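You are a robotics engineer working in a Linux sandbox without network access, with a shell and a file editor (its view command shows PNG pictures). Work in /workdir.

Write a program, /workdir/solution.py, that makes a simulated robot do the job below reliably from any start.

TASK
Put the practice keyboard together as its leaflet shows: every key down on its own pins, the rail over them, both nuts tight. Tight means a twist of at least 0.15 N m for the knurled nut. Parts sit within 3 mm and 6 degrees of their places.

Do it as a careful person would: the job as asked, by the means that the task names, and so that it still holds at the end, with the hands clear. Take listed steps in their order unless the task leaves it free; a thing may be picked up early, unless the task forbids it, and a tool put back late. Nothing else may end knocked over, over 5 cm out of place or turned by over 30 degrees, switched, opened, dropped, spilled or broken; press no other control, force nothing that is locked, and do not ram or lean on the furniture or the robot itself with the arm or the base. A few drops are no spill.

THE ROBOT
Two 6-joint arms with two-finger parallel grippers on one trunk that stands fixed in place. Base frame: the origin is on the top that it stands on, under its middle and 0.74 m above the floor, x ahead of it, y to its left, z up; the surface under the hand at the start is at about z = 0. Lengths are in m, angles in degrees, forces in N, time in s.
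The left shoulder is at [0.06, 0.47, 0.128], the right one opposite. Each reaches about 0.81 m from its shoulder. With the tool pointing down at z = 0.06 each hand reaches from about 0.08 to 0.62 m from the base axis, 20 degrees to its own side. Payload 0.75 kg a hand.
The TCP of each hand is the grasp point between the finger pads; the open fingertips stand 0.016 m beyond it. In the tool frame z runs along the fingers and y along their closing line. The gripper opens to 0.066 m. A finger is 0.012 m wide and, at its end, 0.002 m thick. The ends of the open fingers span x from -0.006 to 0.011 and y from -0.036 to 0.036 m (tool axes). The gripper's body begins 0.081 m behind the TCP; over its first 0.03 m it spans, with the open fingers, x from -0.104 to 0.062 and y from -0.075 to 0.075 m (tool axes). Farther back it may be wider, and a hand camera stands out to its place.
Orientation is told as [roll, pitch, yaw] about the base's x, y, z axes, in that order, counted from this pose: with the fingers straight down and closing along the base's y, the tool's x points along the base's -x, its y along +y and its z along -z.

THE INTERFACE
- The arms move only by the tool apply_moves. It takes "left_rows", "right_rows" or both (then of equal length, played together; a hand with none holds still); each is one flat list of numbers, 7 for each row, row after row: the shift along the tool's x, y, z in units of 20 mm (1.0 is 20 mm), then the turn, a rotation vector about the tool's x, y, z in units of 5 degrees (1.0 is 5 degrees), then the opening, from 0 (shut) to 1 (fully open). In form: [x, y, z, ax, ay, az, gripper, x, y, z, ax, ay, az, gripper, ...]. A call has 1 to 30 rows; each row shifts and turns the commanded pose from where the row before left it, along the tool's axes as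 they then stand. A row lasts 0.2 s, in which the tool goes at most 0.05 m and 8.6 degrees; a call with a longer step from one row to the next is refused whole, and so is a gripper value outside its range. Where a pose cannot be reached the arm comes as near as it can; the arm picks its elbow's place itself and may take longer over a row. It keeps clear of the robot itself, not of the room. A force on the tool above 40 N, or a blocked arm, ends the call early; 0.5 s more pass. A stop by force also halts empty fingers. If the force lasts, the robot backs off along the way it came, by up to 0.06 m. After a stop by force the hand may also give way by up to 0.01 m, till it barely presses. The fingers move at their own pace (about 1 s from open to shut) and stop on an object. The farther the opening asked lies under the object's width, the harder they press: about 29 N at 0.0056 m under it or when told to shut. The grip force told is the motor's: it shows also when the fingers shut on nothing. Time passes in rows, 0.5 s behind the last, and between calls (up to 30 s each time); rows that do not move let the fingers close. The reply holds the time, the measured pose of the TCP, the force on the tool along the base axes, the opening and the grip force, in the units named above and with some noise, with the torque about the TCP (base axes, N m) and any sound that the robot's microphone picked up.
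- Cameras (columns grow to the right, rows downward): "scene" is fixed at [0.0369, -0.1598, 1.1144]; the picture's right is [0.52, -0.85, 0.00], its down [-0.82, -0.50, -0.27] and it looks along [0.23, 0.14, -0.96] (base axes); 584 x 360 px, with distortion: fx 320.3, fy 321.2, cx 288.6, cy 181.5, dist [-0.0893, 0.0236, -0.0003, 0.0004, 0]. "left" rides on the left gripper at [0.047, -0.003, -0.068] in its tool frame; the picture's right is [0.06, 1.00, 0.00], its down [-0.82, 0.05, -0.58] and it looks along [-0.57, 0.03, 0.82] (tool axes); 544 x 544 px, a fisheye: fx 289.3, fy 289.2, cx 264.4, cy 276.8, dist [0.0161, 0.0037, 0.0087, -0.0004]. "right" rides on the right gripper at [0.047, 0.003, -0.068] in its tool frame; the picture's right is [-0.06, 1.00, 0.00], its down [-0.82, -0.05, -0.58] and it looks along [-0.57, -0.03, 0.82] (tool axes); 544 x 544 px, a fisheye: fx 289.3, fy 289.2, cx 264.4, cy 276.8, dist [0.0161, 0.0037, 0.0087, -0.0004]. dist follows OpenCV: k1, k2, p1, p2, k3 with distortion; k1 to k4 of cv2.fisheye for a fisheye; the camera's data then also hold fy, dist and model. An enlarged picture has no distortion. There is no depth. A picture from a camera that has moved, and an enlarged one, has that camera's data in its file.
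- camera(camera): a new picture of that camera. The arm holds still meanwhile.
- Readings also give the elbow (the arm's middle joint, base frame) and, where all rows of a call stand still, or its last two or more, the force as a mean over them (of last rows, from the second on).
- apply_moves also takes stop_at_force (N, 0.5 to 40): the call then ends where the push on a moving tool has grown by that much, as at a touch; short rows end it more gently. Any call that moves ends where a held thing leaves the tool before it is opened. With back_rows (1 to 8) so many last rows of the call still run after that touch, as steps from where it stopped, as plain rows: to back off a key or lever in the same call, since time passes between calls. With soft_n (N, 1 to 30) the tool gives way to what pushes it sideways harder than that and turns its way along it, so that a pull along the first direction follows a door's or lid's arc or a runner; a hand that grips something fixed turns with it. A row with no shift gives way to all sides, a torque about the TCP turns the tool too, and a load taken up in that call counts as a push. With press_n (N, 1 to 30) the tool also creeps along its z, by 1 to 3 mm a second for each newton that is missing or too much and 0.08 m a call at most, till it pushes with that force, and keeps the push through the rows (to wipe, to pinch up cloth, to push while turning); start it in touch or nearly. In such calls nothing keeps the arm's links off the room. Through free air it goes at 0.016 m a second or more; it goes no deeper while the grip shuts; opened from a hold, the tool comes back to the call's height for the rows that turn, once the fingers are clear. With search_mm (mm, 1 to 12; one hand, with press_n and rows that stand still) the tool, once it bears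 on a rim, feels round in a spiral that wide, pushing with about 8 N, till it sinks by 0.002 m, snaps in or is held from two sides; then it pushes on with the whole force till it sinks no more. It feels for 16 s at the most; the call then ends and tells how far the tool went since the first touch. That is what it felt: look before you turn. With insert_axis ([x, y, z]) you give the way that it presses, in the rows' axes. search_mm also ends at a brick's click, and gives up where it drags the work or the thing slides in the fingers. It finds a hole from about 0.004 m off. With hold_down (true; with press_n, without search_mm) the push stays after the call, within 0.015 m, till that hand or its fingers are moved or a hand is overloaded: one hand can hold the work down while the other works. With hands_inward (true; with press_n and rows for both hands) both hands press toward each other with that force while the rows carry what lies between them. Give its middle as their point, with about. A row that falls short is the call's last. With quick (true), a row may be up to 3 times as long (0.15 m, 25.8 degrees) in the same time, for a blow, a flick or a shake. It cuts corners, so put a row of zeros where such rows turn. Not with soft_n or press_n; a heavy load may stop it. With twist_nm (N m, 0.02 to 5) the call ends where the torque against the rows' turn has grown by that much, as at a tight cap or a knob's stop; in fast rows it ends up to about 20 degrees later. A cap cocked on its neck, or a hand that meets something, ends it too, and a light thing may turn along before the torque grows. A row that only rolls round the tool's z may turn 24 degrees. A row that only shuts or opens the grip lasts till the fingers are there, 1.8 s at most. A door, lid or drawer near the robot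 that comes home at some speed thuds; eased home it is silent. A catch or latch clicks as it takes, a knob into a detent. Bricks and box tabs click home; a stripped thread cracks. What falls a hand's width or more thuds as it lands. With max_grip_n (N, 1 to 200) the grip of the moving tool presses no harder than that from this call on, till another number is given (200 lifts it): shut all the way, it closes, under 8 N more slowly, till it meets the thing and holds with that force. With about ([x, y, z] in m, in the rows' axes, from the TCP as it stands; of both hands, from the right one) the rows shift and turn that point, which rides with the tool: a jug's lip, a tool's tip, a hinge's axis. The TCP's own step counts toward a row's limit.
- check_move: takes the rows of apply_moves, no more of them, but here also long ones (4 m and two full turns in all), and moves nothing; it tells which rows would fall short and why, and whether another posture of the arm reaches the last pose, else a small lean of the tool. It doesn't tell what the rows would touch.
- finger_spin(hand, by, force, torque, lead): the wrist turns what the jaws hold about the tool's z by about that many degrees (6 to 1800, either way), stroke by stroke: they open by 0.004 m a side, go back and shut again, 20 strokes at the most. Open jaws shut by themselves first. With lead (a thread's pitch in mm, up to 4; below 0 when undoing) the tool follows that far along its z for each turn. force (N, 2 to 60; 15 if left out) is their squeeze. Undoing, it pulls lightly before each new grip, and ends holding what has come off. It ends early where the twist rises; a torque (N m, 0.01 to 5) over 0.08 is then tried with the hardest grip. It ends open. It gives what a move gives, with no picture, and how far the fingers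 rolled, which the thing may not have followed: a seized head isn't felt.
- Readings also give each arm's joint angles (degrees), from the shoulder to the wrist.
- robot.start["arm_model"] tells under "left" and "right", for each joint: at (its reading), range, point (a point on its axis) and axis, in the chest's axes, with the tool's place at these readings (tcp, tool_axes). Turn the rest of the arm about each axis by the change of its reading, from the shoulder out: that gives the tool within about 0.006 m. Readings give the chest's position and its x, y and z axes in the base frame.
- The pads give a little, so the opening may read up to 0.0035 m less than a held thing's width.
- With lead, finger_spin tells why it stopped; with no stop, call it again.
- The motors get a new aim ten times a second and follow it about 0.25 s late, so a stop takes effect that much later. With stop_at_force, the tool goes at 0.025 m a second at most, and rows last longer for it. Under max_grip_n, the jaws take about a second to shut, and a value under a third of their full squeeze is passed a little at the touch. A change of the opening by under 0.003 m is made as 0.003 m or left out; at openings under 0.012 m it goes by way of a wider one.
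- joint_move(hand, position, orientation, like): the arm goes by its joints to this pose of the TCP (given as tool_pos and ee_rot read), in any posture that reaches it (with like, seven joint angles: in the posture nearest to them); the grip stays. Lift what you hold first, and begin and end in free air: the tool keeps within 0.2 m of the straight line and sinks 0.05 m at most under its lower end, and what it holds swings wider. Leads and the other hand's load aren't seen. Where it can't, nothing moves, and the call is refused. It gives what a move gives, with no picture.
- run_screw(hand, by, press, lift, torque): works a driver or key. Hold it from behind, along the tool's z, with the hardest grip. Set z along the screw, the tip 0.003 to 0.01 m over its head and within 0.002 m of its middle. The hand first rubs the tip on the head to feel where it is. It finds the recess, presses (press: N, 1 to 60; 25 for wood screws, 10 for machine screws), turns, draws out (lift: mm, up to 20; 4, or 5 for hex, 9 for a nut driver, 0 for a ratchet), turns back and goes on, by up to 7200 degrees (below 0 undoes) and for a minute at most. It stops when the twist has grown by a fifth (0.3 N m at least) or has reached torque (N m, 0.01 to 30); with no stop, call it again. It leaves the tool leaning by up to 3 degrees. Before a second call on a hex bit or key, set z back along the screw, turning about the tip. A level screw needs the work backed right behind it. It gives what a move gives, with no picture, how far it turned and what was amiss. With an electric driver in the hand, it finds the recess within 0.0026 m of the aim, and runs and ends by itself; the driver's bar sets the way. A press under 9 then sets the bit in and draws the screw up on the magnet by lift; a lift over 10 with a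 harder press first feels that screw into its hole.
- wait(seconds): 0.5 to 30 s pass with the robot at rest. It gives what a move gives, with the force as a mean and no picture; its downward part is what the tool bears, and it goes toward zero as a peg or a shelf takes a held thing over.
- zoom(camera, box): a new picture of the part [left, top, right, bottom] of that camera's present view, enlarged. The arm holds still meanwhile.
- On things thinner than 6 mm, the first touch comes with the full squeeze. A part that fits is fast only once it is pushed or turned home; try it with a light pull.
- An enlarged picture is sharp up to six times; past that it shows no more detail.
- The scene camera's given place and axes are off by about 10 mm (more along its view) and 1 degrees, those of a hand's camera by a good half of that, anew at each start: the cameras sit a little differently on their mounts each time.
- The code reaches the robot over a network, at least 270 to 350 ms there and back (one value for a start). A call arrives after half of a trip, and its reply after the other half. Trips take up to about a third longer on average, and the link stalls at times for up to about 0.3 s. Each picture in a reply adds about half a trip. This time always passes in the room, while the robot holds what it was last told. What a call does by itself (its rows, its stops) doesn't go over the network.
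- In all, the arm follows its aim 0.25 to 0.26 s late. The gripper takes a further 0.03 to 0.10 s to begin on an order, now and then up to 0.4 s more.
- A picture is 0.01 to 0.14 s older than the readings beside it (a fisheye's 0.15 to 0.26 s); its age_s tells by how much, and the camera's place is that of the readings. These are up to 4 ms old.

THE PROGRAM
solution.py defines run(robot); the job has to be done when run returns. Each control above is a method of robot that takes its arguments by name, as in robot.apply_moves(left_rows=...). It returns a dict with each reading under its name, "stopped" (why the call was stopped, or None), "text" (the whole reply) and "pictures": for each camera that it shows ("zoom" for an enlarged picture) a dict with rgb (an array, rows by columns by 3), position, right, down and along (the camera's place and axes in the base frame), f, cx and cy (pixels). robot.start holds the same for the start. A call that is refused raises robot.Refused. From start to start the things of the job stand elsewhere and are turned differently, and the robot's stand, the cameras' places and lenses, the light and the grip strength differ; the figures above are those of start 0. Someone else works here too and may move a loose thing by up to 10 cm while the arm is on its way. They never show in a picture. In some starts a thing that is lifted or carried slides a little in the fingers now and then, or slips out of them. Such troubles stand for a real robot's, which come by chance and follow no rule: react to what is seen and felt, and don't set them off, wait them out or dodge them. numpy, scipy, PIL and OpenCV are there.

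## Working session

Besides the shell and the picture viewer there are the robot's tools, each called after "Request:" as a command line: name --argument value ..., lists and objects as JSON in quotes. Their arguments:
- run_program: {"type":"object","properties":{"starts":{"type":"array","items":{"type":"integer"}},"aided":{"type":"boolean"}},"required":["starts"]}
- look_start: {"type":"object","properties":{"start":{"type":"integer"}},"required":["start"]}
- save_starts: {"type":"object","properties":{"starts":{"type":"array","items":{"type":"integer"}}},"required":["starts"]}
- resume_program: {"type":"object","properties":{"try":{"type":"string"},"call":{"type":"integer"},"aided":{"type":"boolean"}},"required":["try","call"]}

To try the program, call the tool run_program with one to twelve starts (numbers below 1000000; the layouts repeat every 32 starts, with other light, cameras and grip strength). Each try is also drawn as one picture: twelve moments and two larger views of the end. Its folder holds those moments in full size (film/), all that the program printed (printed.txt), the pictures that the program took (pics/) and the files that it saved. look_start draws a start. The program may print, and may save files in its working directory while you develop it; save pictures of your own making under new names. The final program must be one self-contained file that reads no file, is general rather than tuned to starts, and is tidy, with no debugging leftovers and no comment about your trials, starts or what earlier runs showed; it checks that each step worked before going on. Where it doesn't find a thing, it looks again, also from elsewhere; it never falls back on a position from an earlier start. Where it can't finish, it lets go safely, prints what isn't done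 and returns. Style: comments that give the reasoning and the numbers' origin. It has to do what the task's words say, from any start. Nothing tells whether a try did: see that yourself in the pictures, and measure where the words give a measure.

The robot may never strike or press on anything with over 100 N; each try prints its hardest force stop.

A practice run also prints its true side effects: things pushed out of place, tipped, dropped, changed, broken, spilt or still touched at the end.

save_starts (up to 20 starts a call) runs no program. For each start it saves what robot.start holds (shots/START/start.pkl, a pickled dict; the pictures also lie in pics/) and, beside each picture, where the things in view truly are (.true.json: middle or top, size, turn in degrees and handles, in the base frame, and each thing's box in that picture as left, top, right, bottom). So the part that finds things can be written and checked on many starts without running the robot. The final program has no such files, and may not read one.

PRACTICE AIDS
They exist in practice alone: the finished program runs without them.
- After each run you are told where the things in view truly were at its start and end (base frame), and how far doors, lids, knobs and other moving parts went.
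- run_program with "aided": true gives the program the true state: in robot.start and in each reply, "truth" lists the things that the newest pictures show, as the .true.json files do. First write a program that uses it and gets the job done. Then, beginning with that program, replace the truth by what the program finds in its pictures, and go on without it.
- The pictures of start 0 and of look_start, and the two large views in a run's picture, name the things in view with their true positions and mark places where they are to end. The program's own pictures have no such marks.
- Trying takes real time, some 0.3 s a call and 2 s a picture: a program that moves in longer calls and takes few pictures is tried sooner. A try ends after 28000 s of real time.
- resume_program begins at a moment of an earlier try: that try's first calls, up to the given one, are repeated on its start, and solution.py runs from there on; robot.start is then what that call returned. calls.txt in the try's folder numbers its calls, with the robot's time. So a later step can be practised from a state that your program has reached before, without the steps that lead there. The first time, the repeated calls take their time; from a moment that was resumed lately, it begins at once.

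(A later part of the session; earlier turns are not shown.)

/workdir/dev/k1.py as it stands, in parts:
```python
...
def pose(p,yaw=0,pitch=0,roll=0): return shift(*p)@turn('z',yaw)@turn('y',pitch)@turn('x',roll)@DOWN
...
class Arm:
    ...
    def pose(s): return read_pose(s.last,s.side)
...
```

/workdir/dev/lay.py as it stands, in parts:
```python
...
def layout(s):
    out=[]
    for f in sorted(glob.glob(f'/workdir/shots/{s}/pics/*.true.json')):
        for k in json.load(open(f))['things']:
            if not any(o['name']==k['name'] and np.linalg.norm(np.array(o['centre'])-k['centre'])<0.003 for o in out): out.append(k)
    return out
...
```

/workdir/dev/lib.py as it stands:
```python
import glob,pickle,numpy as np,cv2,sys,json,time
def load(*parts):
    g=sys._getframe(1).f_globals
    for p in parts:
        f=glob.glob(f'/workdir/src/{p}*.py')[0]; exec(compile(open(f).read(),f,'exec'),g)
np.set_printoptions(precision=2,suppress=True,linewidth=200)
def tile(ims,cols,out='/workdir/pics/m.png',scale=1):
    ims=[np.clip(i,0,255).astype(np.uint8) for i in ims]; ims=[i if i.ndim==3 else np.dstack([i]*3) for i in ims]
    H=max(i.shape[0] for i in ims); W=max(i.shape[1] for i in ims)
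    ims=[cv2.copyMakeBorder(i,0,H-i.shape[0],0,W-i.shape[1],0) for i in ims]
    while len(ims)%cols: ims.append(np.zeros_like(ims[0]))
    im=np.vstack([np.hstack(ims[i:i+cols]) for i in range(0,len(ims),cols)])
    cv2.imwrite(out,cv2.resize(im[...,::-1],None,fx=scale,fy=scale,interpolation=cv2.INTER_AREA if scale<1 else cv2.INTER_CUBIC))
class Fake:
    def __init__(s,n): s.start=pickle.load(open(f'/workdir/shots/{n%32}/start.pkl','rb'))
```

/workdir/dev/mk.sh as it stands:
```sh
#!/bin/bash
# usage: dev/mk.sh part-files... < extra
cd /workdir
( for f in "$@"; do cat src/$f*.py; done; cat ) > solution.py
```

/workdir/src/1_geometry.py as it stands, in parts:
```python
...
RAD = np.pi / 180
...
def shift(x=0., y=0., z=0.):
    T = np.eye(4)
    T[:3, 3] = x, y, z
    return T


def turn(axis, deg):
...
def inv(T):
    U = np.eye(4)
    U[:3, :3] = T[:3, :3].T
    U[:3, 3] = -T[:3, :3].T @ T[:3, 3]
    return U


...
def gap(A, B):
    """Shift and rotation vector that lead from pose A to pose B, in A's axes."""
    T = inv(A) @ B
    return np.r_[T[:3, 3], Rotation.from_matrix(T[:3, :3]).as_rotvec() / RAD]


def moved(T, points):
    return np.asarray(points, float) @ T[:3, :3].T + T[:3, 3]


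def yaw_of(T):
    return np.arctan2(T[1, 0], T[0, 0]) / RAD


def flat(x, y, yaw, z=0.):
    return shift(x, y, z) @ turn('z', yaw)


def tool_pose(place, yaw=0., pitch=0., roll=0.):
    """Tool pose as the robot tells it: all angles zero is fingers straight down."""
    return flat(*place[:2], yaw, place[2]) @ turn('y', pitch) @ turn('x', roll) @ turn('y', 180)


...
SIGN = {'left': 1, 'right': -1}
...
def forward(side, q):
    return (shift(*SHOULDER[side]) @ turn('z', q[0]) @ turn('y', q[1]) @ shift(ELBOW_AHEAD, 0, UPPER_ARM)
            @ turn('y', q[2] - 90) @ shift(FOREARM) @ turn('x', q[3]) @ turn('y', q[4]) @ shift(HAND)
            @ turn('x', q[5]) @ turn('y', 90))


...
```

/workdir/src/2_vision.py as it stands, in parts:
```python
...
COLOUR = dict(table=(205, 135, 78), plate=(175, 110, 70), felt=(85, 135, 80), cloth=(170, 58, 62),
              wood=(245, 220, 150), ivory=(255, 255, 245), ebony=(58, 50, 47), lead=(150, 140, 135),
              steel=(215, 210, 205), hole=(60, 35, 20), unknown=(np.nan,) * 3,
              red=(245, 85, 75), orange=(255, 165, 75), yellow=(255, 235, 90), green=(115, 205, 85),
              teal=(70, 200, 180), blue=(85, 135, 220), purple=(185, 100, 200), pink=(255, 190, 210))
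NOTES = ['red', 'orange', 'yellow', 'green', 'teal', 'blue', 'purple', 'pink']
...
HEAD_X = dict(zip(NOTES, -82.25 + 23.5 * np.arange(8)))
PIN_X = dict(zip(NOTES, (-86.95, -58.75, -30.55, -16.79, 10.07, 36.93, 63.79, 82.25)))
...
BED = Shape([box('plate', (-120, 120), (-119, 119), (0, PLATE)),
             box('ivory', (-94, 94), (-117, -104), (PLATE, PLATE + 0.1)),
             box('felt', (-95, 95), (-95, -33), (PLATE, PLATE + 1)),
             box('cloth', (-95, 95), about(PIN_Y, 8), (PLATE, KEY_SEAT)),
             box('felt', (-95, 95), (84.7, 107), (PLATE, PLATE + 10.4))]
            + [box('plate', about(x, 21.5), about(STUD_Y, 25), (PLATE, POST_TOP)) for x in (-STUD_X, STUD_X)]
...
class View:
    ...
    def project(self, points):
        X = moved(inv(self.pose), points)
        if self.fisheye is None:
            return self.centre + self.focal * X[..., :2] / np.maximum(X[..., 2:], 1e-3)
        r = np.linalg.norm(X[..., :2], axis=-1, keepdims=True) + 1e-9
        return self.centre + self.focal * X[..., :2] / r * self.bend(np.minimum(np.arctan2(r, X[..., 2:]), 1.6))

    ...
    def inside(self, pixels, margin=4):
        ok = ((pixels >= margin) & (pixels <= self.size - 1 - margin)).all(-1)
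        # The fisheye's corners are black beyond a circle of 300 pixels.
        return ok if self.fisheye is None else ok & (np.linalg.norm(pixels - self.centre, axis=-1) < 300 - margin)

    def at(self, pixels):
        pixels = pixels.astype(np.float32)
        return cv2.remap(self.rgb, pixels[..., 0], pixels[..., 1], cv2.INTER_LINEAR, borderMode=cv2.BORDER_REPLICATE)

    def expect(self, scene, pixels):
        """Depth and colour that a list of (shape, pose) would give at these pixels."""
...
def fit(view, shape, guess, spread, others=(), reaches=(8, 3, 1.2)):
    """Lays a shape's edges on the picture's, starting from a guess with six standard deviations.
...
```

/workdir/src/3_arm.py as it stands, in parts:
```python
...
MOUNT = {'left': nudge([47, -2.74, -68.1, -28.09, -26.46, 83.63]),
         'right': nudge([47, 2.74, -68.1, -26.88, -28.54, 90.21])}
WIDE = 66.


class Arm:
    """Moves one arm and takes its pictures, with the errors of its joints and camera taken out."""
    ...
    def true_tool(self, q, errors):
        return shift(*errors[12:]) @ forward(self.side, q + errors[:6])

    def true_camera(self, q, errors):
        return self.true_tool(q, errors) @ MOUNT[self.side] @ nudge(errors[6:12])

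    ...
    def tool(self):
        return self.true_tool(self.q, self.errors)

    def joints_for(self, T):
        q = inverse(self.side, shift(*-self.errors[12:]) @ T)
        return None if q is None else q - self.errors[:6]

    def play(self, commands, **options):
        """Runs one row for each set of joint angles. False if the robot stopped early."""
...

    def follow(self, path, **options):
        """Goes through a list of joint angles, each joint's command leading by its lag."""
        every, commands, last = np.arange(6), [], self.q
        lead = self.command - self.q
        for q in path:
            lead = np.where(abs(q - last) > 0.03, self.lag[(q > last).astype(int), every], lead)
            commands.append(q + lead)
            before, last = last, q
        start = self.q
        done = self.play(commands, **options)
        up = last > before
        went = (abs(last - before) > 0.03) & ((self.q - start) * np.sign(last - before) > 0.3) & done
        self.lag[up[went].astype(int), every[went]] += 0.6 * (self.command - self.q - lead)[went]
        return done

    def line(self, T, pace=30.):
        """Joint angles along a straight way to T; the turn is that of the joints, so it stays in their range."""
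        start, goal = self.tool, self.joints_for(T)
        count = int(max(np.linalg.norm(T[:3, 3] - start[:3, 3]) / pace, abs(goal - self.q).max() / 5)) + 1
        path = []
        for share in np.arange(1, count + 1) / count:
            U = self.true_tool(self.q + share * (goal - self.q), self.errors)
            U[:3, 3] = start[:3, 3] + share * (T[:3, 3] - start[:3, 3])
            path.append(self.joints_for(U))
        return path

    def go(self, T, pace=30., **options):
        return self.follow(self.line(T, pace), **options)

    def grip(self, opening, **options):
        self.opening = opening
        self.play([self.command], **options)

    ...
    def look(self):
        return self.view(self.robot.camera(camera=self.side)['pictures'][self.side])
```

View /workdir/pics/m.png

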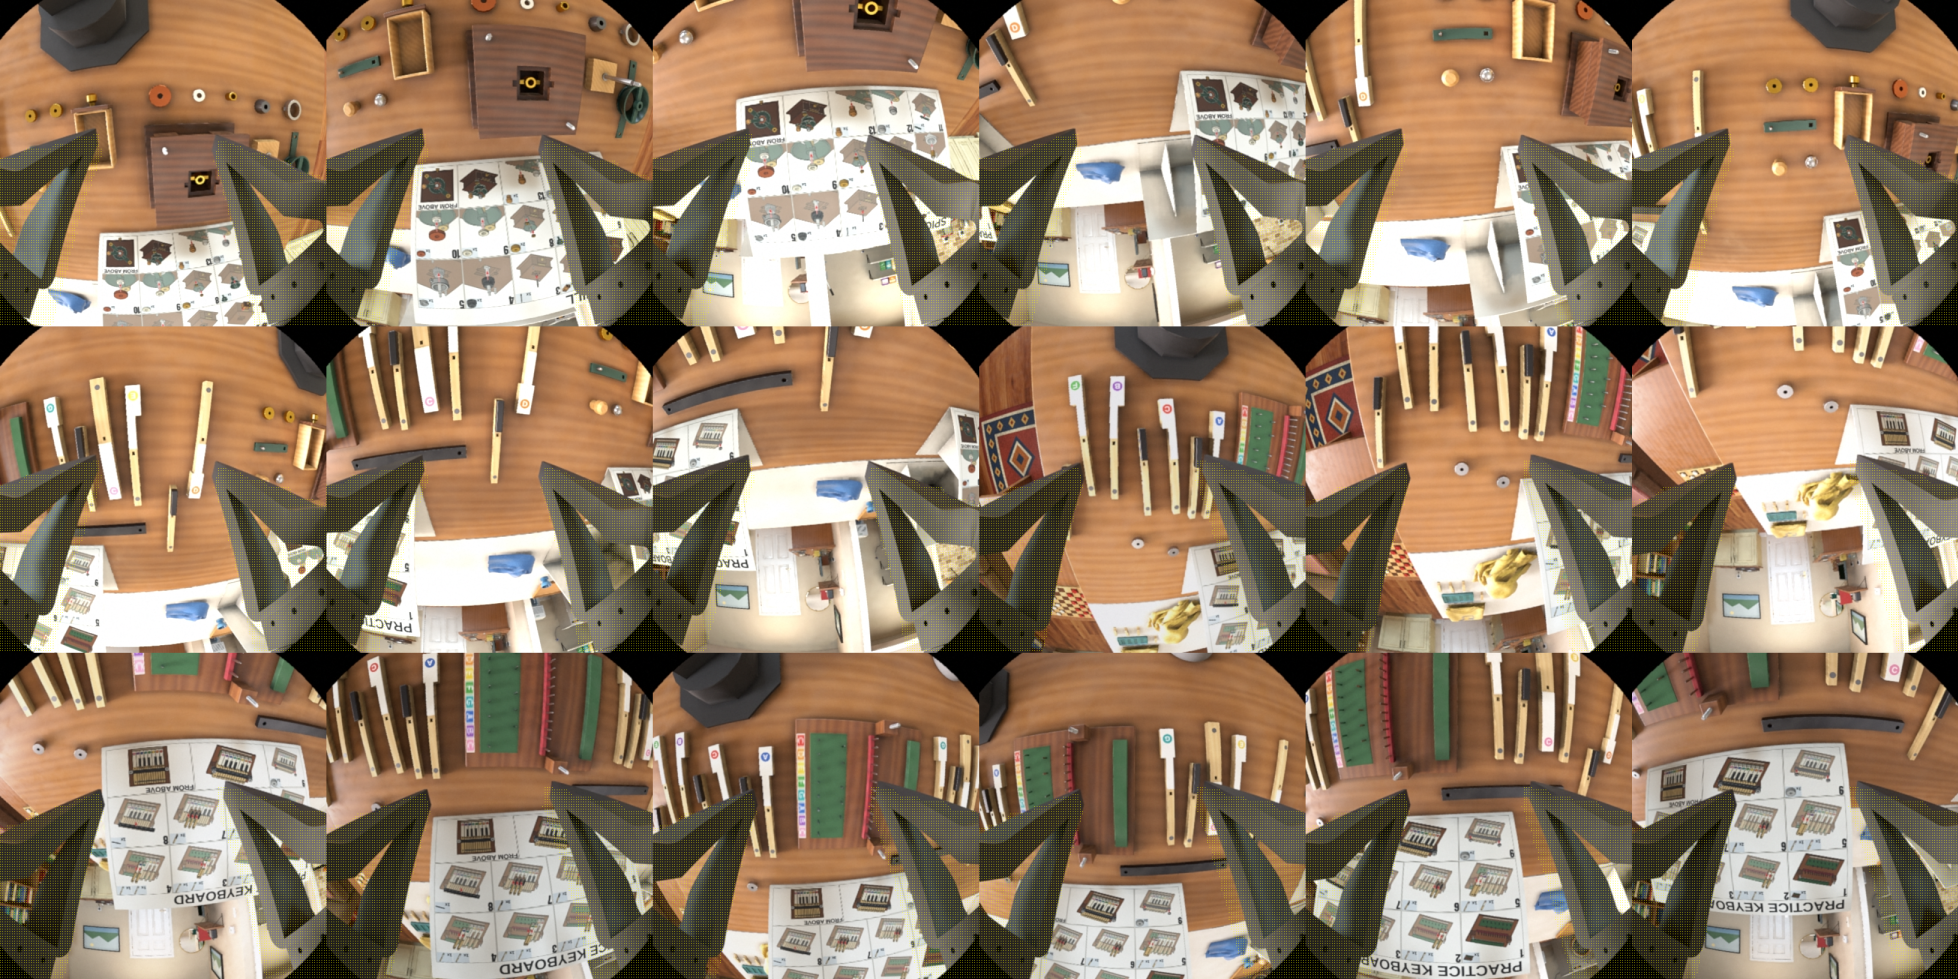

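```bash
cd /workdir/src && cat > 4_map.py <<'EOF'

# ---------------------------------------------------------------- finding things from above

CELL = 2.
GRID = np.stack(np.meshgrid(np.arange(0, 760, CELL), np.arange(-800, 800, CELL), indexing='ij'), -1)


def table_colour(view):
    """The brown that fills most of a picture. Colours are taken relative to it, which cancels the light."""
    r, g, b = (pixels := view.rgb[::4, ::4].reshape(-1, 3)).T
    brown = pixels[(g > 0.52 * r) & (g < 0.82 * r) & (b < 0.8 * g) & (r > 70)]
    return np.percentile(brown, 60, axis=0) if len(brown) > 200 else np.array(COLOUR['table'], float)


def from_above(view, height):
    """The picture laid on a level plane, and how steeply it sees each cell (0: not at all)."""
    points = np.dstack([GRID, np.full(GRID.shape[:2], height)])
    pixels = view.project(points)
    coarse = np.stack(np.meshgrid(*[np.arange(2., n, 4) for n in view.size]), -1)
    hidden = np.isfinite(view.expect([], coarse.reshape(-1, 2))[0]).reshape(coarse.shape[:2])
    hidden = cv2.dilate(hidden.astype(np.uint8), np.ones((5, 5)))
    hidden = cv2.remap(hidden, *(pixels / 4).astype(np.float32).transpose(2, 0, 1), cv2.INTER_NEAREST)
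    rays = view.pose[:3, 3] - points
    steep = rays[..., 2] / np.linalg.norm(rays, axis=2)
    return view.at(pixels) / table_colour(view), steep * (view.inside(pixels) & (hidden == 0) & (steep > 0.4))


def mosaic(views, height):
    """Each cell from the view that sees it most steeply; unseen cells pass for bare table."""
    image, best = np.ones(GRID.shape[:2] + (3,), np.float32), np.zeros(GRID.shape[:2])
    for view in views:
        colours, steep = from_above(view, height)
        better = steep > best
        image[better], best[better] = colours[better], steep[better]
    return image


def materials(image):
    """How much each cell looks like each material, from 0 to 1. The limits lie halfway between the COLOURs."""
    red, green, blue = np.log(image + 0.02).transpose(2, 0, 1)

    def over(value, limit, soft):
        return 0.5 + 0.5 * np.tanh((value - limit) / soft)

    light = over(green - red, 0.14, 0.06) * over(green, 0.1, 0.12)
    pale = over(blue - red, 0.5, 0.15)
    dark = over(-green, 0.35, 0.2) * over(blue - red, 0.3, 0.15)
    white = light * over(blue - green, 0.3, 0.12)
    felt, cloth = over(green - red, 0.6, 0.15), over(red - green, 0.25, 0.15)
    return {'light': light, 'white': white, 'wood': light - white, 'dark': dark, 'felt': felt, 'cloth': cloth,
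            'steel': pale * (1 - dark) * (1 - felt), 'not light': 1 - light, 'not dark': 1 - dark,
            'not felt': 1 - felt, 'not pale': 1 - pale, 'not white': 1 - white}


def patch(xs, y0, y1):
    return np.array([(x, y) for x in xs for y in np.linspace(y0, y1, 7)])


def ring(radius):
    a = np.arange(12) * np.pi / 6
    return radius * np.c_[np.cos(a), np.sin(a)]


# What must be seen where, in each thing's own frame. The first entry is the point that the search starts from.
PATTERNS = {
    'bed': [('felt', patch([0], -64, -64)), ('felt', patch([-80, -40, 0, 40, 80], -85, -43)),
            ('felt', patch([-70, 0, 70], 91, 101)), ('not felt', patch([-112, 112], -85, -43)),
            ('not felt', patch([-70, 70], -20, 60)), ('not felt', patch([-70, 70], -125, -112))],
    'white': [('white', patch([0], -72, -72)), ('white', patch([0], -80, -20)), ('wood', patch([0], 10, 70)),
              ('light', patch([-3, 3], -60, 95)), ('not light', patch([-15, 15], -40, 90)),
              ('not white', patch([0], -6, 6)[[3]] + [0, -94.5]), ('not light', patch([0], -122, -117))],
    'sharp': [('dark', patch([0], -35, -35)), ('dark', patch([0], -53, -17)), ('wood', patch([-2, 2], 8, 75)),
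              ('not dark', patch([-16, 16], -55, -15)), ('not light', patch([-11, 11], 10, 90)),
              ('not dark', patch([0], -80, -72))],
    'rail': [('dark', patch([0], 0, 0)), ('dark', patch([-6, 0, 6], -115, -70)), ('dark', patch([-6, 0, 6], 70, 115)),
             ('dark', patch([-6, 0, 6], -60, 60)), ('not dark', patch([-24, 24], -110, 110)),
             ('not dark', patch([0], -138, -127)), ('not dark', patch([0], 127, 138))],
    'nut': [('steel', patch([8], 0, 0)), ('steel', ring(6.5)), ('steel', ring(9.5)), ('not pale', ring(20)),
            ('not light', ring(20))]}


def spot(maps, pattern, stride=1):
    """Places that fit a pattern, best first, as (score, x, y, yaw). One missing feature spoils the score."""
    (material, anchor), *probes = pattern
    seeds = np.argwhere(maps[material][::stride, ::stride] > 0.5) * stride
    scores = np.ones((120, len(seeds)))
    for turned, score in enumerate(scores):
        R = turn('z', 3 * turned)[:2, :2]
        alive = np.arange(len(seeds))
        for material, points in probes:
            cells = seeds[alive, None] + np.rint((points - anchor[0]) @ R.T / CELL).astype(int)
            cells = np.clip(cells, 0, np.array(GRID.shape[:2]) - 1)
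            score[alive] *= maps[material][cells[..., 0], cells[..., 1]].mean(1)
            alive = alive[score[alive] > 0.1]
    found = []
    for i in np.argsort(-scores.max(0, initial=0)):
        score, yaw = scores[:, i].max(), 3. * scores[:, i].argmax()
        place = GRID[tuple(seeds[i])] - turn('z', yaw)[:2, :2] @ anchor[0]
        if score > 0.1 and all(np.hypot(*(place - other[1:3])) > 22 for other in found):
            found.append((score, *place, yaw))
    return found

EOF
cat > 5_cal.py <<'EOF'

# ---------------------------------------------------------------- calibration

# Standard deviations of Arm.errors, after the sizes that the robot's description gives for them.
ERROR_SPREAD = np.array([2, 0.5, 0.5, 3, 3, 3, 6, 6, 6, 0.7, 0.7, 0.7, 1, 1, 1])


def calibrate(sightings, bed):
    """Sets the arms' errors so that all sightings agree on one level bed, and returns its pose.

    A sighting is a view, the bed's pose in that camera's frame, and that pose's information matrix.
    """
    arms = list(dict.fromkeys(view.arm for view, _, _ in sightings))
    floor = np.diag(np.square([0.3, 0.3, 0.3, 0.15, 0.15, 0.15]))    # what the joint model leaves over
    weights = [np.linalg.cholesky(np.linalg.inv(np.linalg.inv(H) + floor)).T for _, _, H in sightings]

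    def misfit(x):
        errors = dict(zip(arms, x[3:].reshape(-1, 15)))
        rows = [W @ gap(view.arm.true_camera(view.q, errors[view.arm]) @ seen, flat(*x[:3]))
                for (view, seen, _), W in zip(sightings, weights)]
        # A sighting that is far off counts less and less, as it is likely a wrong fit.
        rows = [row / (1 + row @ row / 25)**0.25 for row in rows]
        return np.concatenate(rows + [e / ERROR_SPREAD for e in errors.values()])

    x = least_squares(misfit, np.concatenate([bed[:2, 3], [yaw_of(bed)]] + [arm.errors for arm in arms])).x
    for arm, errors in zip(arms, x[3:].reshape(-1, 15)):
        arm.errors = errors
    return flat(*x[:3])

EOF
cd ../dev; cat > s2.py <<'EOF'
from lib import *
from lay import layout
load(1,2,3,4,5)
ims=[]
for f in sorted(glob.glob('/workdir/runs/009*/log.pkl')):
    st=int(f.split('start')[1].split('/')[0]); log,truth=pickle.load(open(f,'rb'))
    A={s:Arm(Fake(st),s) for s in SIGN}; S=[]; t0=time.time()
    for i,l in enumerate(log):
        v=A[l['side']].view(l['pic'])
        c=spot(materials(mosaic([v],15)),PATTERNS['bed'],3)
        if c and c[0][0]>0.3:
            g=flat(*c[0][1:]); T,q,H=fit(v,BED,g,(20,20,20,5,5,5),reaches=(20,10,5,2.5,1.2))
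            print(st,i,np.array(c[0]),round(q,2),gap(g,T))
            if q>0.45: S.append((v,inv(v.pose)@T,H)); bed=g
    t1=time.time(); bed=calibrate(S,bed); print('bed',bed[:2,3],yaw_of(bed),layout(st)[0]['centre'],layout(st)[0]['yaw'],t1-t0,time.time()-t1)
    V=[A[l['side']].view(l['pic']) for l in log]
    m=mosaic(V,17); ims.append((m*COLOUR['table'])[::-1,::-1])
    pickle.dump((m,{s:A[s].errors for s in A}),open(f'/tmp/m{st}.pkl','wb'))
tile(ims,2,scale=1.2)
EOF
python3 s2.py
```

```text
11 13 [   0.56  336.   -250.      0.  ] 0.25 [-7.03  4.56 -4.07  0.83 -3.29 -3.43]
11 14 [   0.47  300.   -244.      0.  ] 0.41 [14.16  1.23 -4.12 -1.69 -4.3  -3.57]
11 15 [   0.4   297.35 -232.09  357.  ] 0.66 [14.22 -1.15  2.88 -0.97 -4.29 -1.08]
11 16 [   0.56  318.69 -232.35  354.  ] 0.64 [-7.85  0.73 -2.89 -0.86 -4.37  1.96]
bed [ 287.84 -227.06] -1.3945068443472752 [0.3, -0.233, 0.038] -3.0 2.787444591522217 0.057047367095947266
15 14 [   0.31  248.35 -241.31   84.  ] 0.57 [ 6.39  2.3  -8.48  1.39  1.53 -0.97]
bed [ 257.08 -224.95] 83.08425629851087 [0.252, -0.223, 0.038] 81.0 2.0261669158935547 0.029189586639404297
2 13 [   0.46  327.91 -185.35  267.  ] 0.52 [-0.25 -7.21  4.2   0.21  1.85 -1.21]
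2 14 [   0.38  321.65 -212.69  264.  ] 0.65 [-14.15  -3.98   3.05  -0.35   1.19   1.66]
2 15 [   0.44  292.   -200.    270.  ] 0.63 [ 0.07  0.75 -0.45 -0.77 -0.19 -4.27]
2 16 [   0.34  297.91 -179.35  267.  ] 0.69 [ 6.46 -2.24 -1.84 -0.92  1.39 -0.85]
bed [ 309.61 -204.68] -89.36712489796771 [0.317, -0.204, 0.038] -89.0 2.514174461364746 0.10253095626831055
28 7 [  0.54 327.35 -28.09 357.  ] 0.6 [ 5.41 -1.1  -4.07  0.43 -3.34 -3.67]
28 15 [  0.42 303.35 -10.09 357.  ] 0.42 [13.74 -8.74  4.89  1.37  1.95 -4.36]
28 16 [  0.6  325.31 -17.4  348.  ] 0.45 [-7.61 -5.51  7.86  1.14  2.9   5.03]
bed [321.9  -24.85] -5.288779917908558 [0.323, -0.017, 0.038] -8.0 2.33341121673584 0.07860994338989258
29 6 [  0.51 224.   -68.    90.  ] 0.62 [17.38 -2.91 14.93  3.25  2.27 -2.56]
29 15 [  0.4 254.  -62.   90. ] 0.54 [12.62 -2.65 -9.83  0.14  1.2  -1.79]
bed [253.1  -38.57] 88.559920893343 [0.247, -0.041, 0.038] 89.0 2.1561570167541504 0.08780622482299805
6 15 [   0.51  303.21 -123.99  279.  ] 0.65 [10.36 -3.26 -4.37  0.79  1.05 -2.61]
6 16 [   0.31  309.21 -141.99  279.  ] 0.61 [ 0.51 -5.46 -5.07  0.62  0.98 -2.21]
bed [ 297.18 -145.75] -86.21063812420893 [0.302, -0.147, 0.038] -86.0 2.13657546043396 0.049027442932128906
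```

View /workdir/pics/m.png

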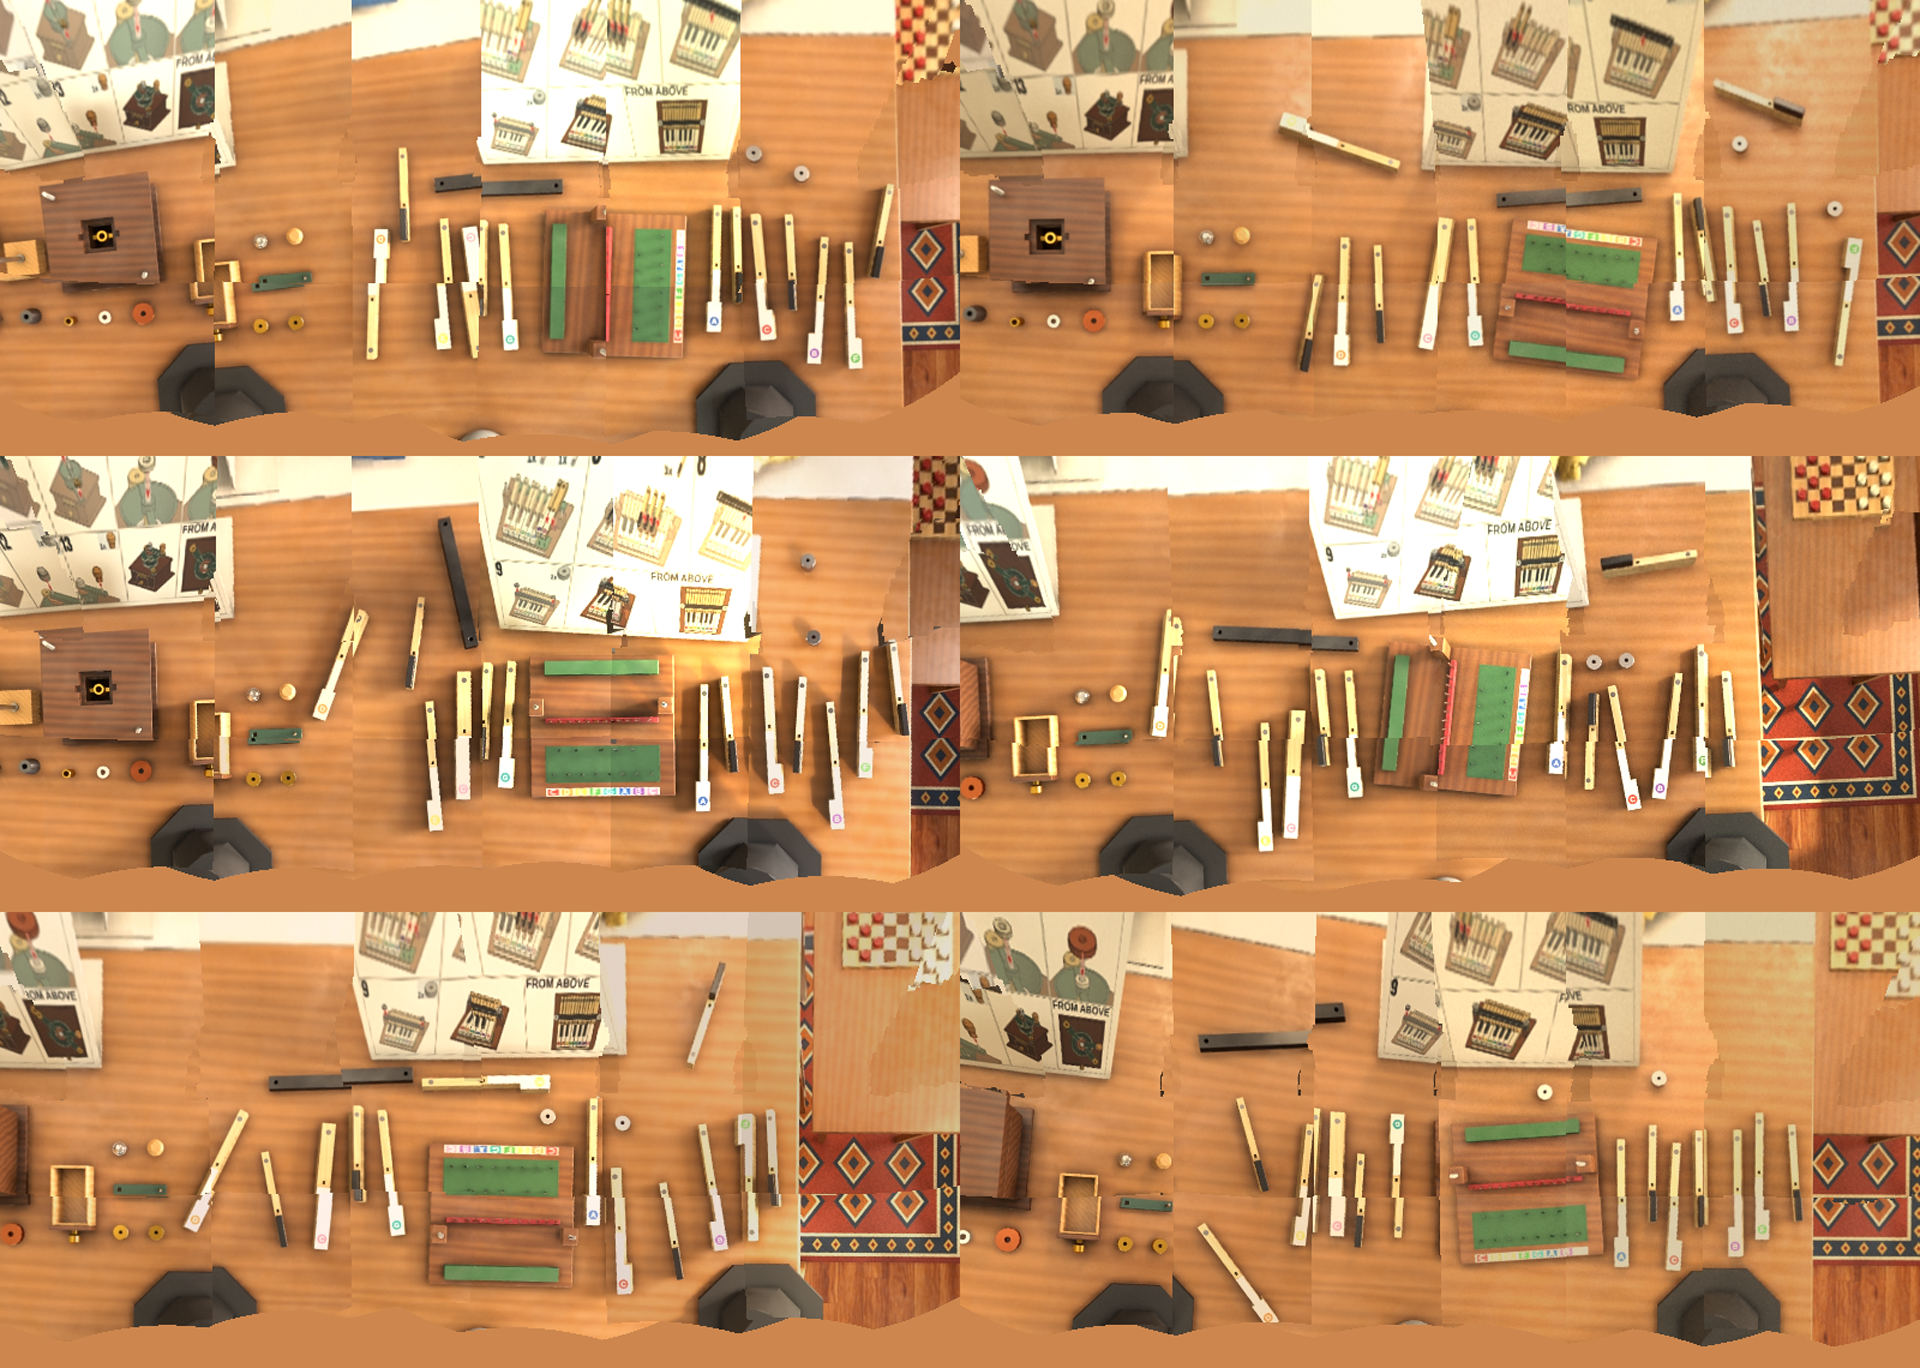

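```bash
cd /workdir/dev; cat > s3.py <<'EOF'
from lib import *
def rays(st,uv):
    p=pickle.load(open(f'/workdir/shots/{st}/start.pkl','rb'))['pictures']['scene']
    K=np.array([[p['f'],0,p['cx']],[0,p['fy'],p['cy']],[0,0,1]]); m=cv2.undistortPoints(np.array(uv,float)[:,None],K,np.array(p['dist']))[:,0]
    return 1000*p['position'],np.c_[m,np.ones(len(m))]@np.array([p['right'],p['down'],p['along']])
for st,off,pts in ((2,(642,0),[(890,205),(838,103),(998,112),(968,14)]),(16,(642,396),[(932,570),(897,460),(1045,524),(1027,413)])):
    o,d=rays(st,(np.array(pts)-off)/1.1)
    for i in (0,2):
        F=o-d[i]*o[2]/d[i,2]; T=o+d[i+1]*(F[1]-o[1])/d[i+1,1]; print(st,F,T)
ims=[]
for st,(x,y) in ((16,(440,50)),(2,(370,30)),(29,(345,85)),(28,(420,90)),(18,(340,70)),(11,(170,35))):
    im=pickle.load(open(f'/workdir/shots/{st}/start.pkl','rb'))['pictures']['scene']['rgb']
    y=max(y,55); ims.append(cv2.resize(255*(im[y-55:y+55,x-55:x+55]/255)**0.6,None,fx=4,fy=4,interpolation=cv2.INTER_CUBIC))
tile(ims,3)
EOF
python3 s3.py; ls ../runs/009_start28/film
```

```text
2 [502.22  -8.19   0.  ] [596.35  -8.19 294.01]
2 [ 455.63 -425.22    0.  ] [ 563.35 -425.22  276.33]
16 [533.28 -30.88   0.  ] [666.37 -30.88 283.15]
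16 [ 492.2  -403.98    0.  ] [ 628.29 -403.98  297.8 ]
00_0s.png
01_6s.png
02_13s.png
03_19s.png
04_24s.png
05_32s.png
06_32s.png
07_39s.png
08_45s.png
09_50s.png
10_59s.png
11_59s.png
```

View /workdir/runs/009_start28/film.png

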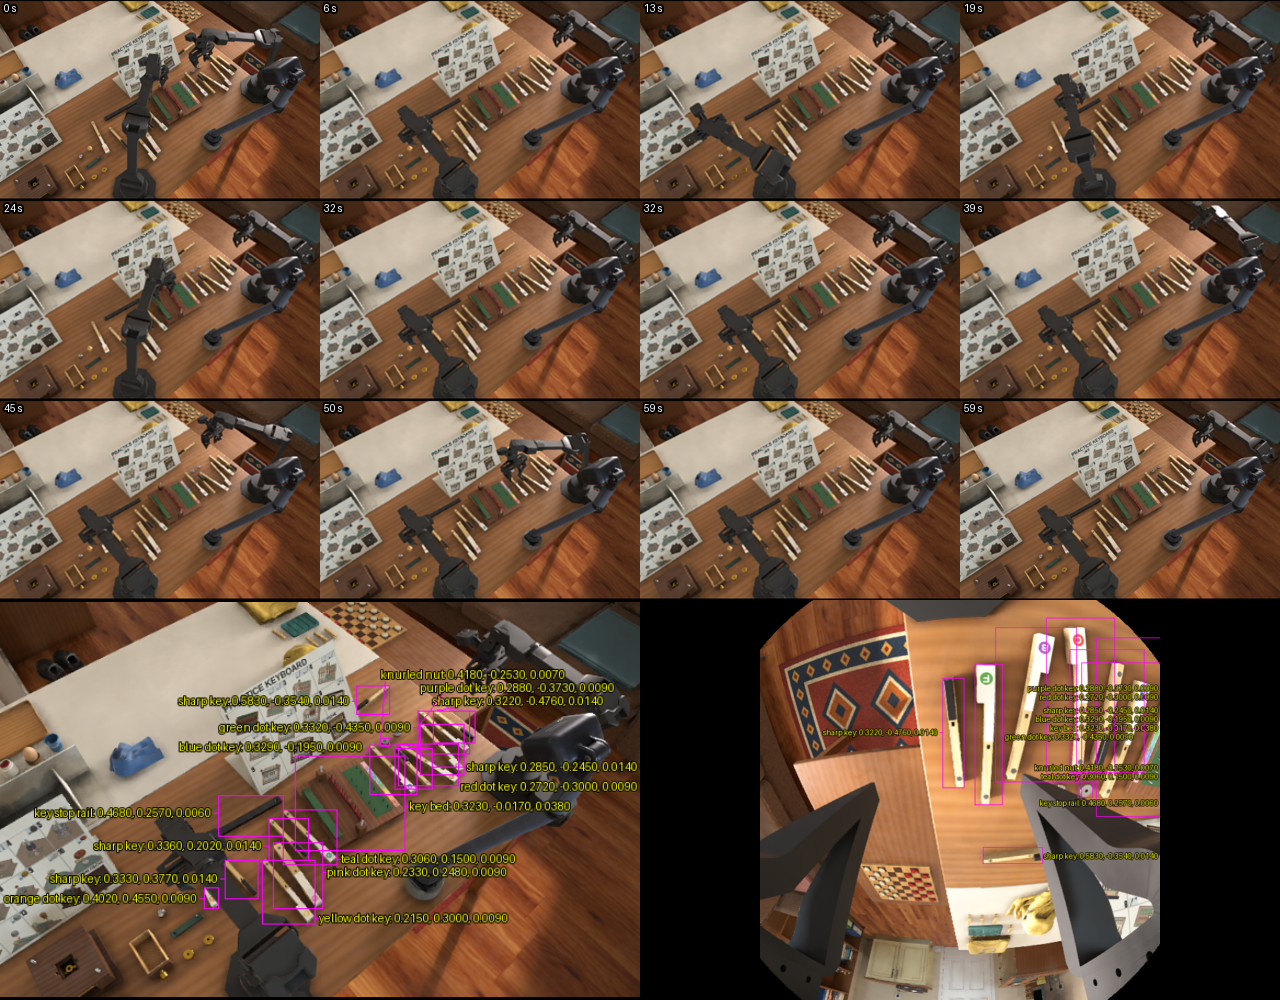

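```bash
cd /workdir/src && python3 - <<'EOF'
s=open('3_arm.py').read()
a=s.index("    def follow("); b=s.index("    def line(")
s=s[:a]+'''    def follow(self, path, **options):
        """Goes through a list of joint angles, each joint's command leading by its lag."""
        commands, last, lead = [], self.q, self.command - self.q
        for q in path:
            moving, up = abs(q - last) > 0.03, (q > last).astype(int)
            lead = np.where(moving, self.lag[up, np.arange(6)], lead)
            commands.append(q + lead)
            last = q
        if not self.play(commands, **options):
            return False
        # What a joint is still short of, it gets as more lead the next time it goes that way.
        self.lag[up[moving], moving] += 0.6 * np.clip(last - self.q, -1, 1)[moving]
        self.lag = np.clip(np.sort(self.lag, axis=0), *LAG_LIMITS)
        return True

    def settle(self, T, tolerance, point=np.eye(4), tries=12):
        """Corrects the joints until a frame that rides on the tool is within six tolerances of its aim.

        The joints stick and then slip by about 0.4 degrees, so only those that matter most are moved.
        """
        goal = self.joints_for(T)
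        for _ in range(tries):
            miss = gap(T @ point, self.tool @ point) / tolerance
            if abs(miss).max() <= 1:
                return True
            shares = np.array([gap(T @ point, self.true_tool(q, self.errors) @ point) / tolerance
                               for q in goal + np.diag(self.q - goal)]) @ miss
            if not self.follow([np.where(shares > 0.3 * shares.max(), goal, self.q)]):
                break
        return False

'''+s[b:]
s=s.replace("WIDE = 66.\n","WIDE = 66.\nLAG_LIMITS = [-0.8, -2.5, -1.2, -1.2, -1.4, -1.], [0.8, 1.2, 2., 1.2, 1., 1.]\n")
open('3_arm.py','w').write(s)
EOF
cat > 6_room.py <<'EOF'

# ---------------------------------------------------------------- where the hands may go

# Corners of the fingers, the camera, the gripper's body and the wrist, in the tool's frame.
HAND_POINTS = np.array([(x, y, z) for xs, half, z in (((-6, 11), 36, 16), ((-16, 28), 75, -46), ((70,), 25, -60),
                                                      ((-104, -20, 62), 75, -81), ((-104, -20, 75), 75, -120),
                                                      ((-50, 50), 50, -200))
                        for x in xs for y in (-half, 0, half)])
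CARD_LEAN, CARD_TOP = 0.3, 340.     # the leaflets lean back by 20 degrees; 0.3 leaves a reserve


def reachable(arm, T):
    """Within the joints' ranges, and with the elbow bent enough to leave room for lag and corrections."""
    q = arm.joints_for(T)
    return q is not None and (q > [-170, -95, 30, -100, 15, -170]).all() and (q < [170, 66, 170, 100, 121, 170]).all()


def card_feet(views):
    """Points along the lower edges of the standing leaflets: the near side of any wide pale area."""
    pale = (1 - materials(mosaic(views, 0))['not pale'] > 0.5).astype(np.uint8)
    pale[:int(380 / CELL)] = 0
    pale[-1] = 1
    outlines = cv2.findContours(cv2.morphologyEx(pale, cv2.MORPH_CLOSE, np.ones((3, 3))), cv2.RETR_EXTERNAL,
                                cv2.CHAIN_APPROX_SIMPLE)[0]
    wide = cv2.morphologyEx(cv2.fillPoly(pale, outlines, 1), cv2.MORPH_OPEN, np.ones((31, 31)))
    feet = GRID[wide.argmax(0), np.arange(wide.shape[1])][wide.any(0)]
    return feet[feet[:, 0] < 620][::3]


def clearance(points, feet):
    """The least distance of these points from the leaflets and from the robot's mast."""
    mast = np.hypot(points[:, 0], points[:, 1]) - np.where(points[:, 2] < 90, 50, 30)
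    ahead = feet[:, 0] + CARD_LEAN * points[:, 2:] - points[:, :1]
    cards = np.hypot(np.maximum(ahead, 0), points[:, 1:2] - feet[:, 1])[points[:, 2] < CARD_TOP]
    return min(mast.min(), cards.min(initial=np.inf))


def bed_viewpoints(arm, bed, feet, count):
    """Poses that look at the bed and, taken together, tell the most about the arm's errors."""
    random, poses, jacobians = np.random.default_rng(0), [], []
    for _ in range(3000):
        place = bed[:3, 3] + random.uniform((-220, -450, 190), (120, 450, 380))
        x, y, z = bed[:3, 3] - place
        T = tool_pose(place, np.arctan2(y, x) / RAD, -np.arctan2(np.hypot(x, y), -z) / RAD)
        T = T @ turn('z', random.uniform(-180, 180)) @ shift(*-MOUNT[arm.side][:3, 3])
        if np.hypot(x, y) < -1.2 * z and reachable(arm, T @ shift(z=15)) and T[2, 3] > 140 \
                and clearance(moved(T, HAND_POINTS), feet) > 50:
            q = arm.joints_for(T)
            seen = inv(arm.true_camera(q, arm.errors)) @ bed
            J = np.array([gap(bed, arm.true_camera(q, arm.errors + e) @ seen) for e in np.diag(ERROR_SPREAD)]).T
            # A fit is good to about 0.5 mm and 0.2 degrees from 250 mm away, and worse from farther.
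            noise = np.repeat([0.5, 0.2], 3) * (np.linalg.norm([x, y, z]) / 250)**1.5
            jacobians.append(np.c_[J, 50 * np.eye(6)[:, [0, 1, 5]]] / noise[:, None])
            poses.append(T)
            if len(poses) == 100:
                break
    information, chosen = np.eye(18), []
    for _ in range(min(count, len(poses))):
        best = np.argmax([np.linalg.slogdet(information + J.T @ J)[1] for J in jacobians])
        J = jacobians.pop(best)
        information += J.T @ J
        chosen.append(poses.pop(best))
    return sorted(chosen, key=lambda T: arm.joints_for(T)[5])

EOF
cat > ../dev/x1.py <<'EOF'
import pickle
np.set_printoptions(precision=2,suppress=True,linewidth=200)
LOG=[]
_view=Arm.view
def _logged(self,picture):
    v=_view(self,picture); LOG.append(dict(tag=TAG[0],side=self.side,q=v.q,pic=picture,width=self.width,errors=self.errors.copy())); v.n=len(LOG)-1; return v
Arm.view=_logged; TAG=['']
def true_pose(k):
    n=k['name'].split()[0]; c=np.array(k['centre'])*1000; T=flat(c[0],c[1],k['yaw'])
    if n in NOTES: return n,T@shift(PIN_X[n]-HEAD_X[n],6)
    if n=='sharp': return n,T@shift(0,-20)
    if n=='knurled': return 'nut',T
    return ('bed',T) if 'bed' in k['name'] else ('rail',T@turn('z',90))
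def park(a): a.go(tool_pose([280,470*SIGN[a.side],230]))
def setup(robot,sides=('left','right')):
    A={s:Arm(robot,s) for s in SIGN}
    for a in A.values(): park(a)
    V=[]; TAG[0]='survey'
    for s in sides:
        a=A[s]
        for i,y in enumerate((560,330,100)):
            for x,pitch in ((280,10),(390,-15))[::1-2*(i%2)]:
                a.go(tool_pose([x,SIGN[s]*y,230],0,pitch)); V.append((a,a.look(),LOG[-1]['pic']))
        park(a)
    feet=card_feet([v for _,v,_ in V]); print('feet',feet[::12].tolist())
    c=max((c for _,v,_ in V for c in spot(materials(mosaic([v],15)),PATTERNS['bed'],3)[:1])); bed=flat(*c[1:]); print(c)
    S=[]; TAG[0]='cal'
    for s in sides[::-1]:
        a=A[s]; n=0
        for T in bed_viewpoints(a,bed,feet,9):
            if not a.go(T): print('stopped',a.reply['stopped'])
            v=a.look(); g=bed
            if n<3:
                c=spot(materials(mosaic([v],15)),PATTERNS['bed'],3)
                if c and c[0][0]>0.25: g=flat(*c[0][1:])
            U,q,H=fit(v,BED,g,(20,20,20,5,5,5),reaches=(20,10,5,2.5,1.2))
            print(v.n,s,T[:3,3],v.q,round(q,2),gap(bed,U))
            if q>0.45: S.append((v,inv(v.pose)@U,H)); bed=calibrate(S,bed); n+=1
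        park(a)
    for v,seen,H in S: print(v.n,gap(bed,v.arm.true_camera(v.q,v.arm.errors)@seen))
    print('bed',bed[:2,3],yaw_of(bed),[a.errors for a in A.values()])
    return A,bed,feet
EOF
cd ..; ( cat dev/x1.py; cat <<'EOF'
def run(robot):
    A,bed,feet=setup(robot)
    R,L=A['right'],A['left']
    # the right hand seen by the left camera
    TAG[0]='hand'
    L.go(tool_pose([250,230,230],-90,-60))
    for yaw in (0,90,-90):
        R.go(tool_pose([250,-100,200],yaw)); R.look(); L.look()
    park(L)
    # how near the mast
    R.go(tool_pose([200,-100,150]))
    for p,yaw in (((130,0,40),90),((110,0,40),90),((90,0,40),90),((70,0,40),90),((90,-60,40),90),((90,-60,40),-90),((60,-100,40),0),((110,0,40),0),((150,0,40),180)):
        g=gap(forward('right',R.command),tool_pose(p,yaw))
        try: print(p,yaw,robot.check_move(right_rows=[*(g[:3]/20).tolist(),*(g[3:]/5).tolist(),1.0])['text'][:200])
        except Exception as e: print(e)
    # settling
    rng=np.random.default_rng(1); n0=[0]; play=R.play
    def count(*a,**k): n0[0]+=1; return play(*a,**k)
    R.play=count
    for i in range(12):
        p=bed@shift(rng.uniform(-20,85),-8,125)@turn('z',90)@turn('y',180) if i%3 else tool_pose([rng.uniform(250,500),rng.uniform(-500,-300),90])
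        if not reachable(R,p): continue
        R.go(shift(z=40)@p); R.go(p); e0=gap(p,R.tool); n0[0]=0
        ok=R.settle(p,[0.7,0.4,1.5,0.6,1,0.25],shift(z=26),25); print(p[:3,3],ok,n0[0],e0,gap(p,R.tool))
        for k in range(3):
            p=shift(z=-4)@p; R.go(p); print('     ',gap(p@shift(z=26),R.tool@shift(z=26)))
    pickle.dump(LOG,open('log.pkl','wb'))
EOF
) | dev/mk.sh 1 2 3 4 5 6
```

```text
(no output)
```

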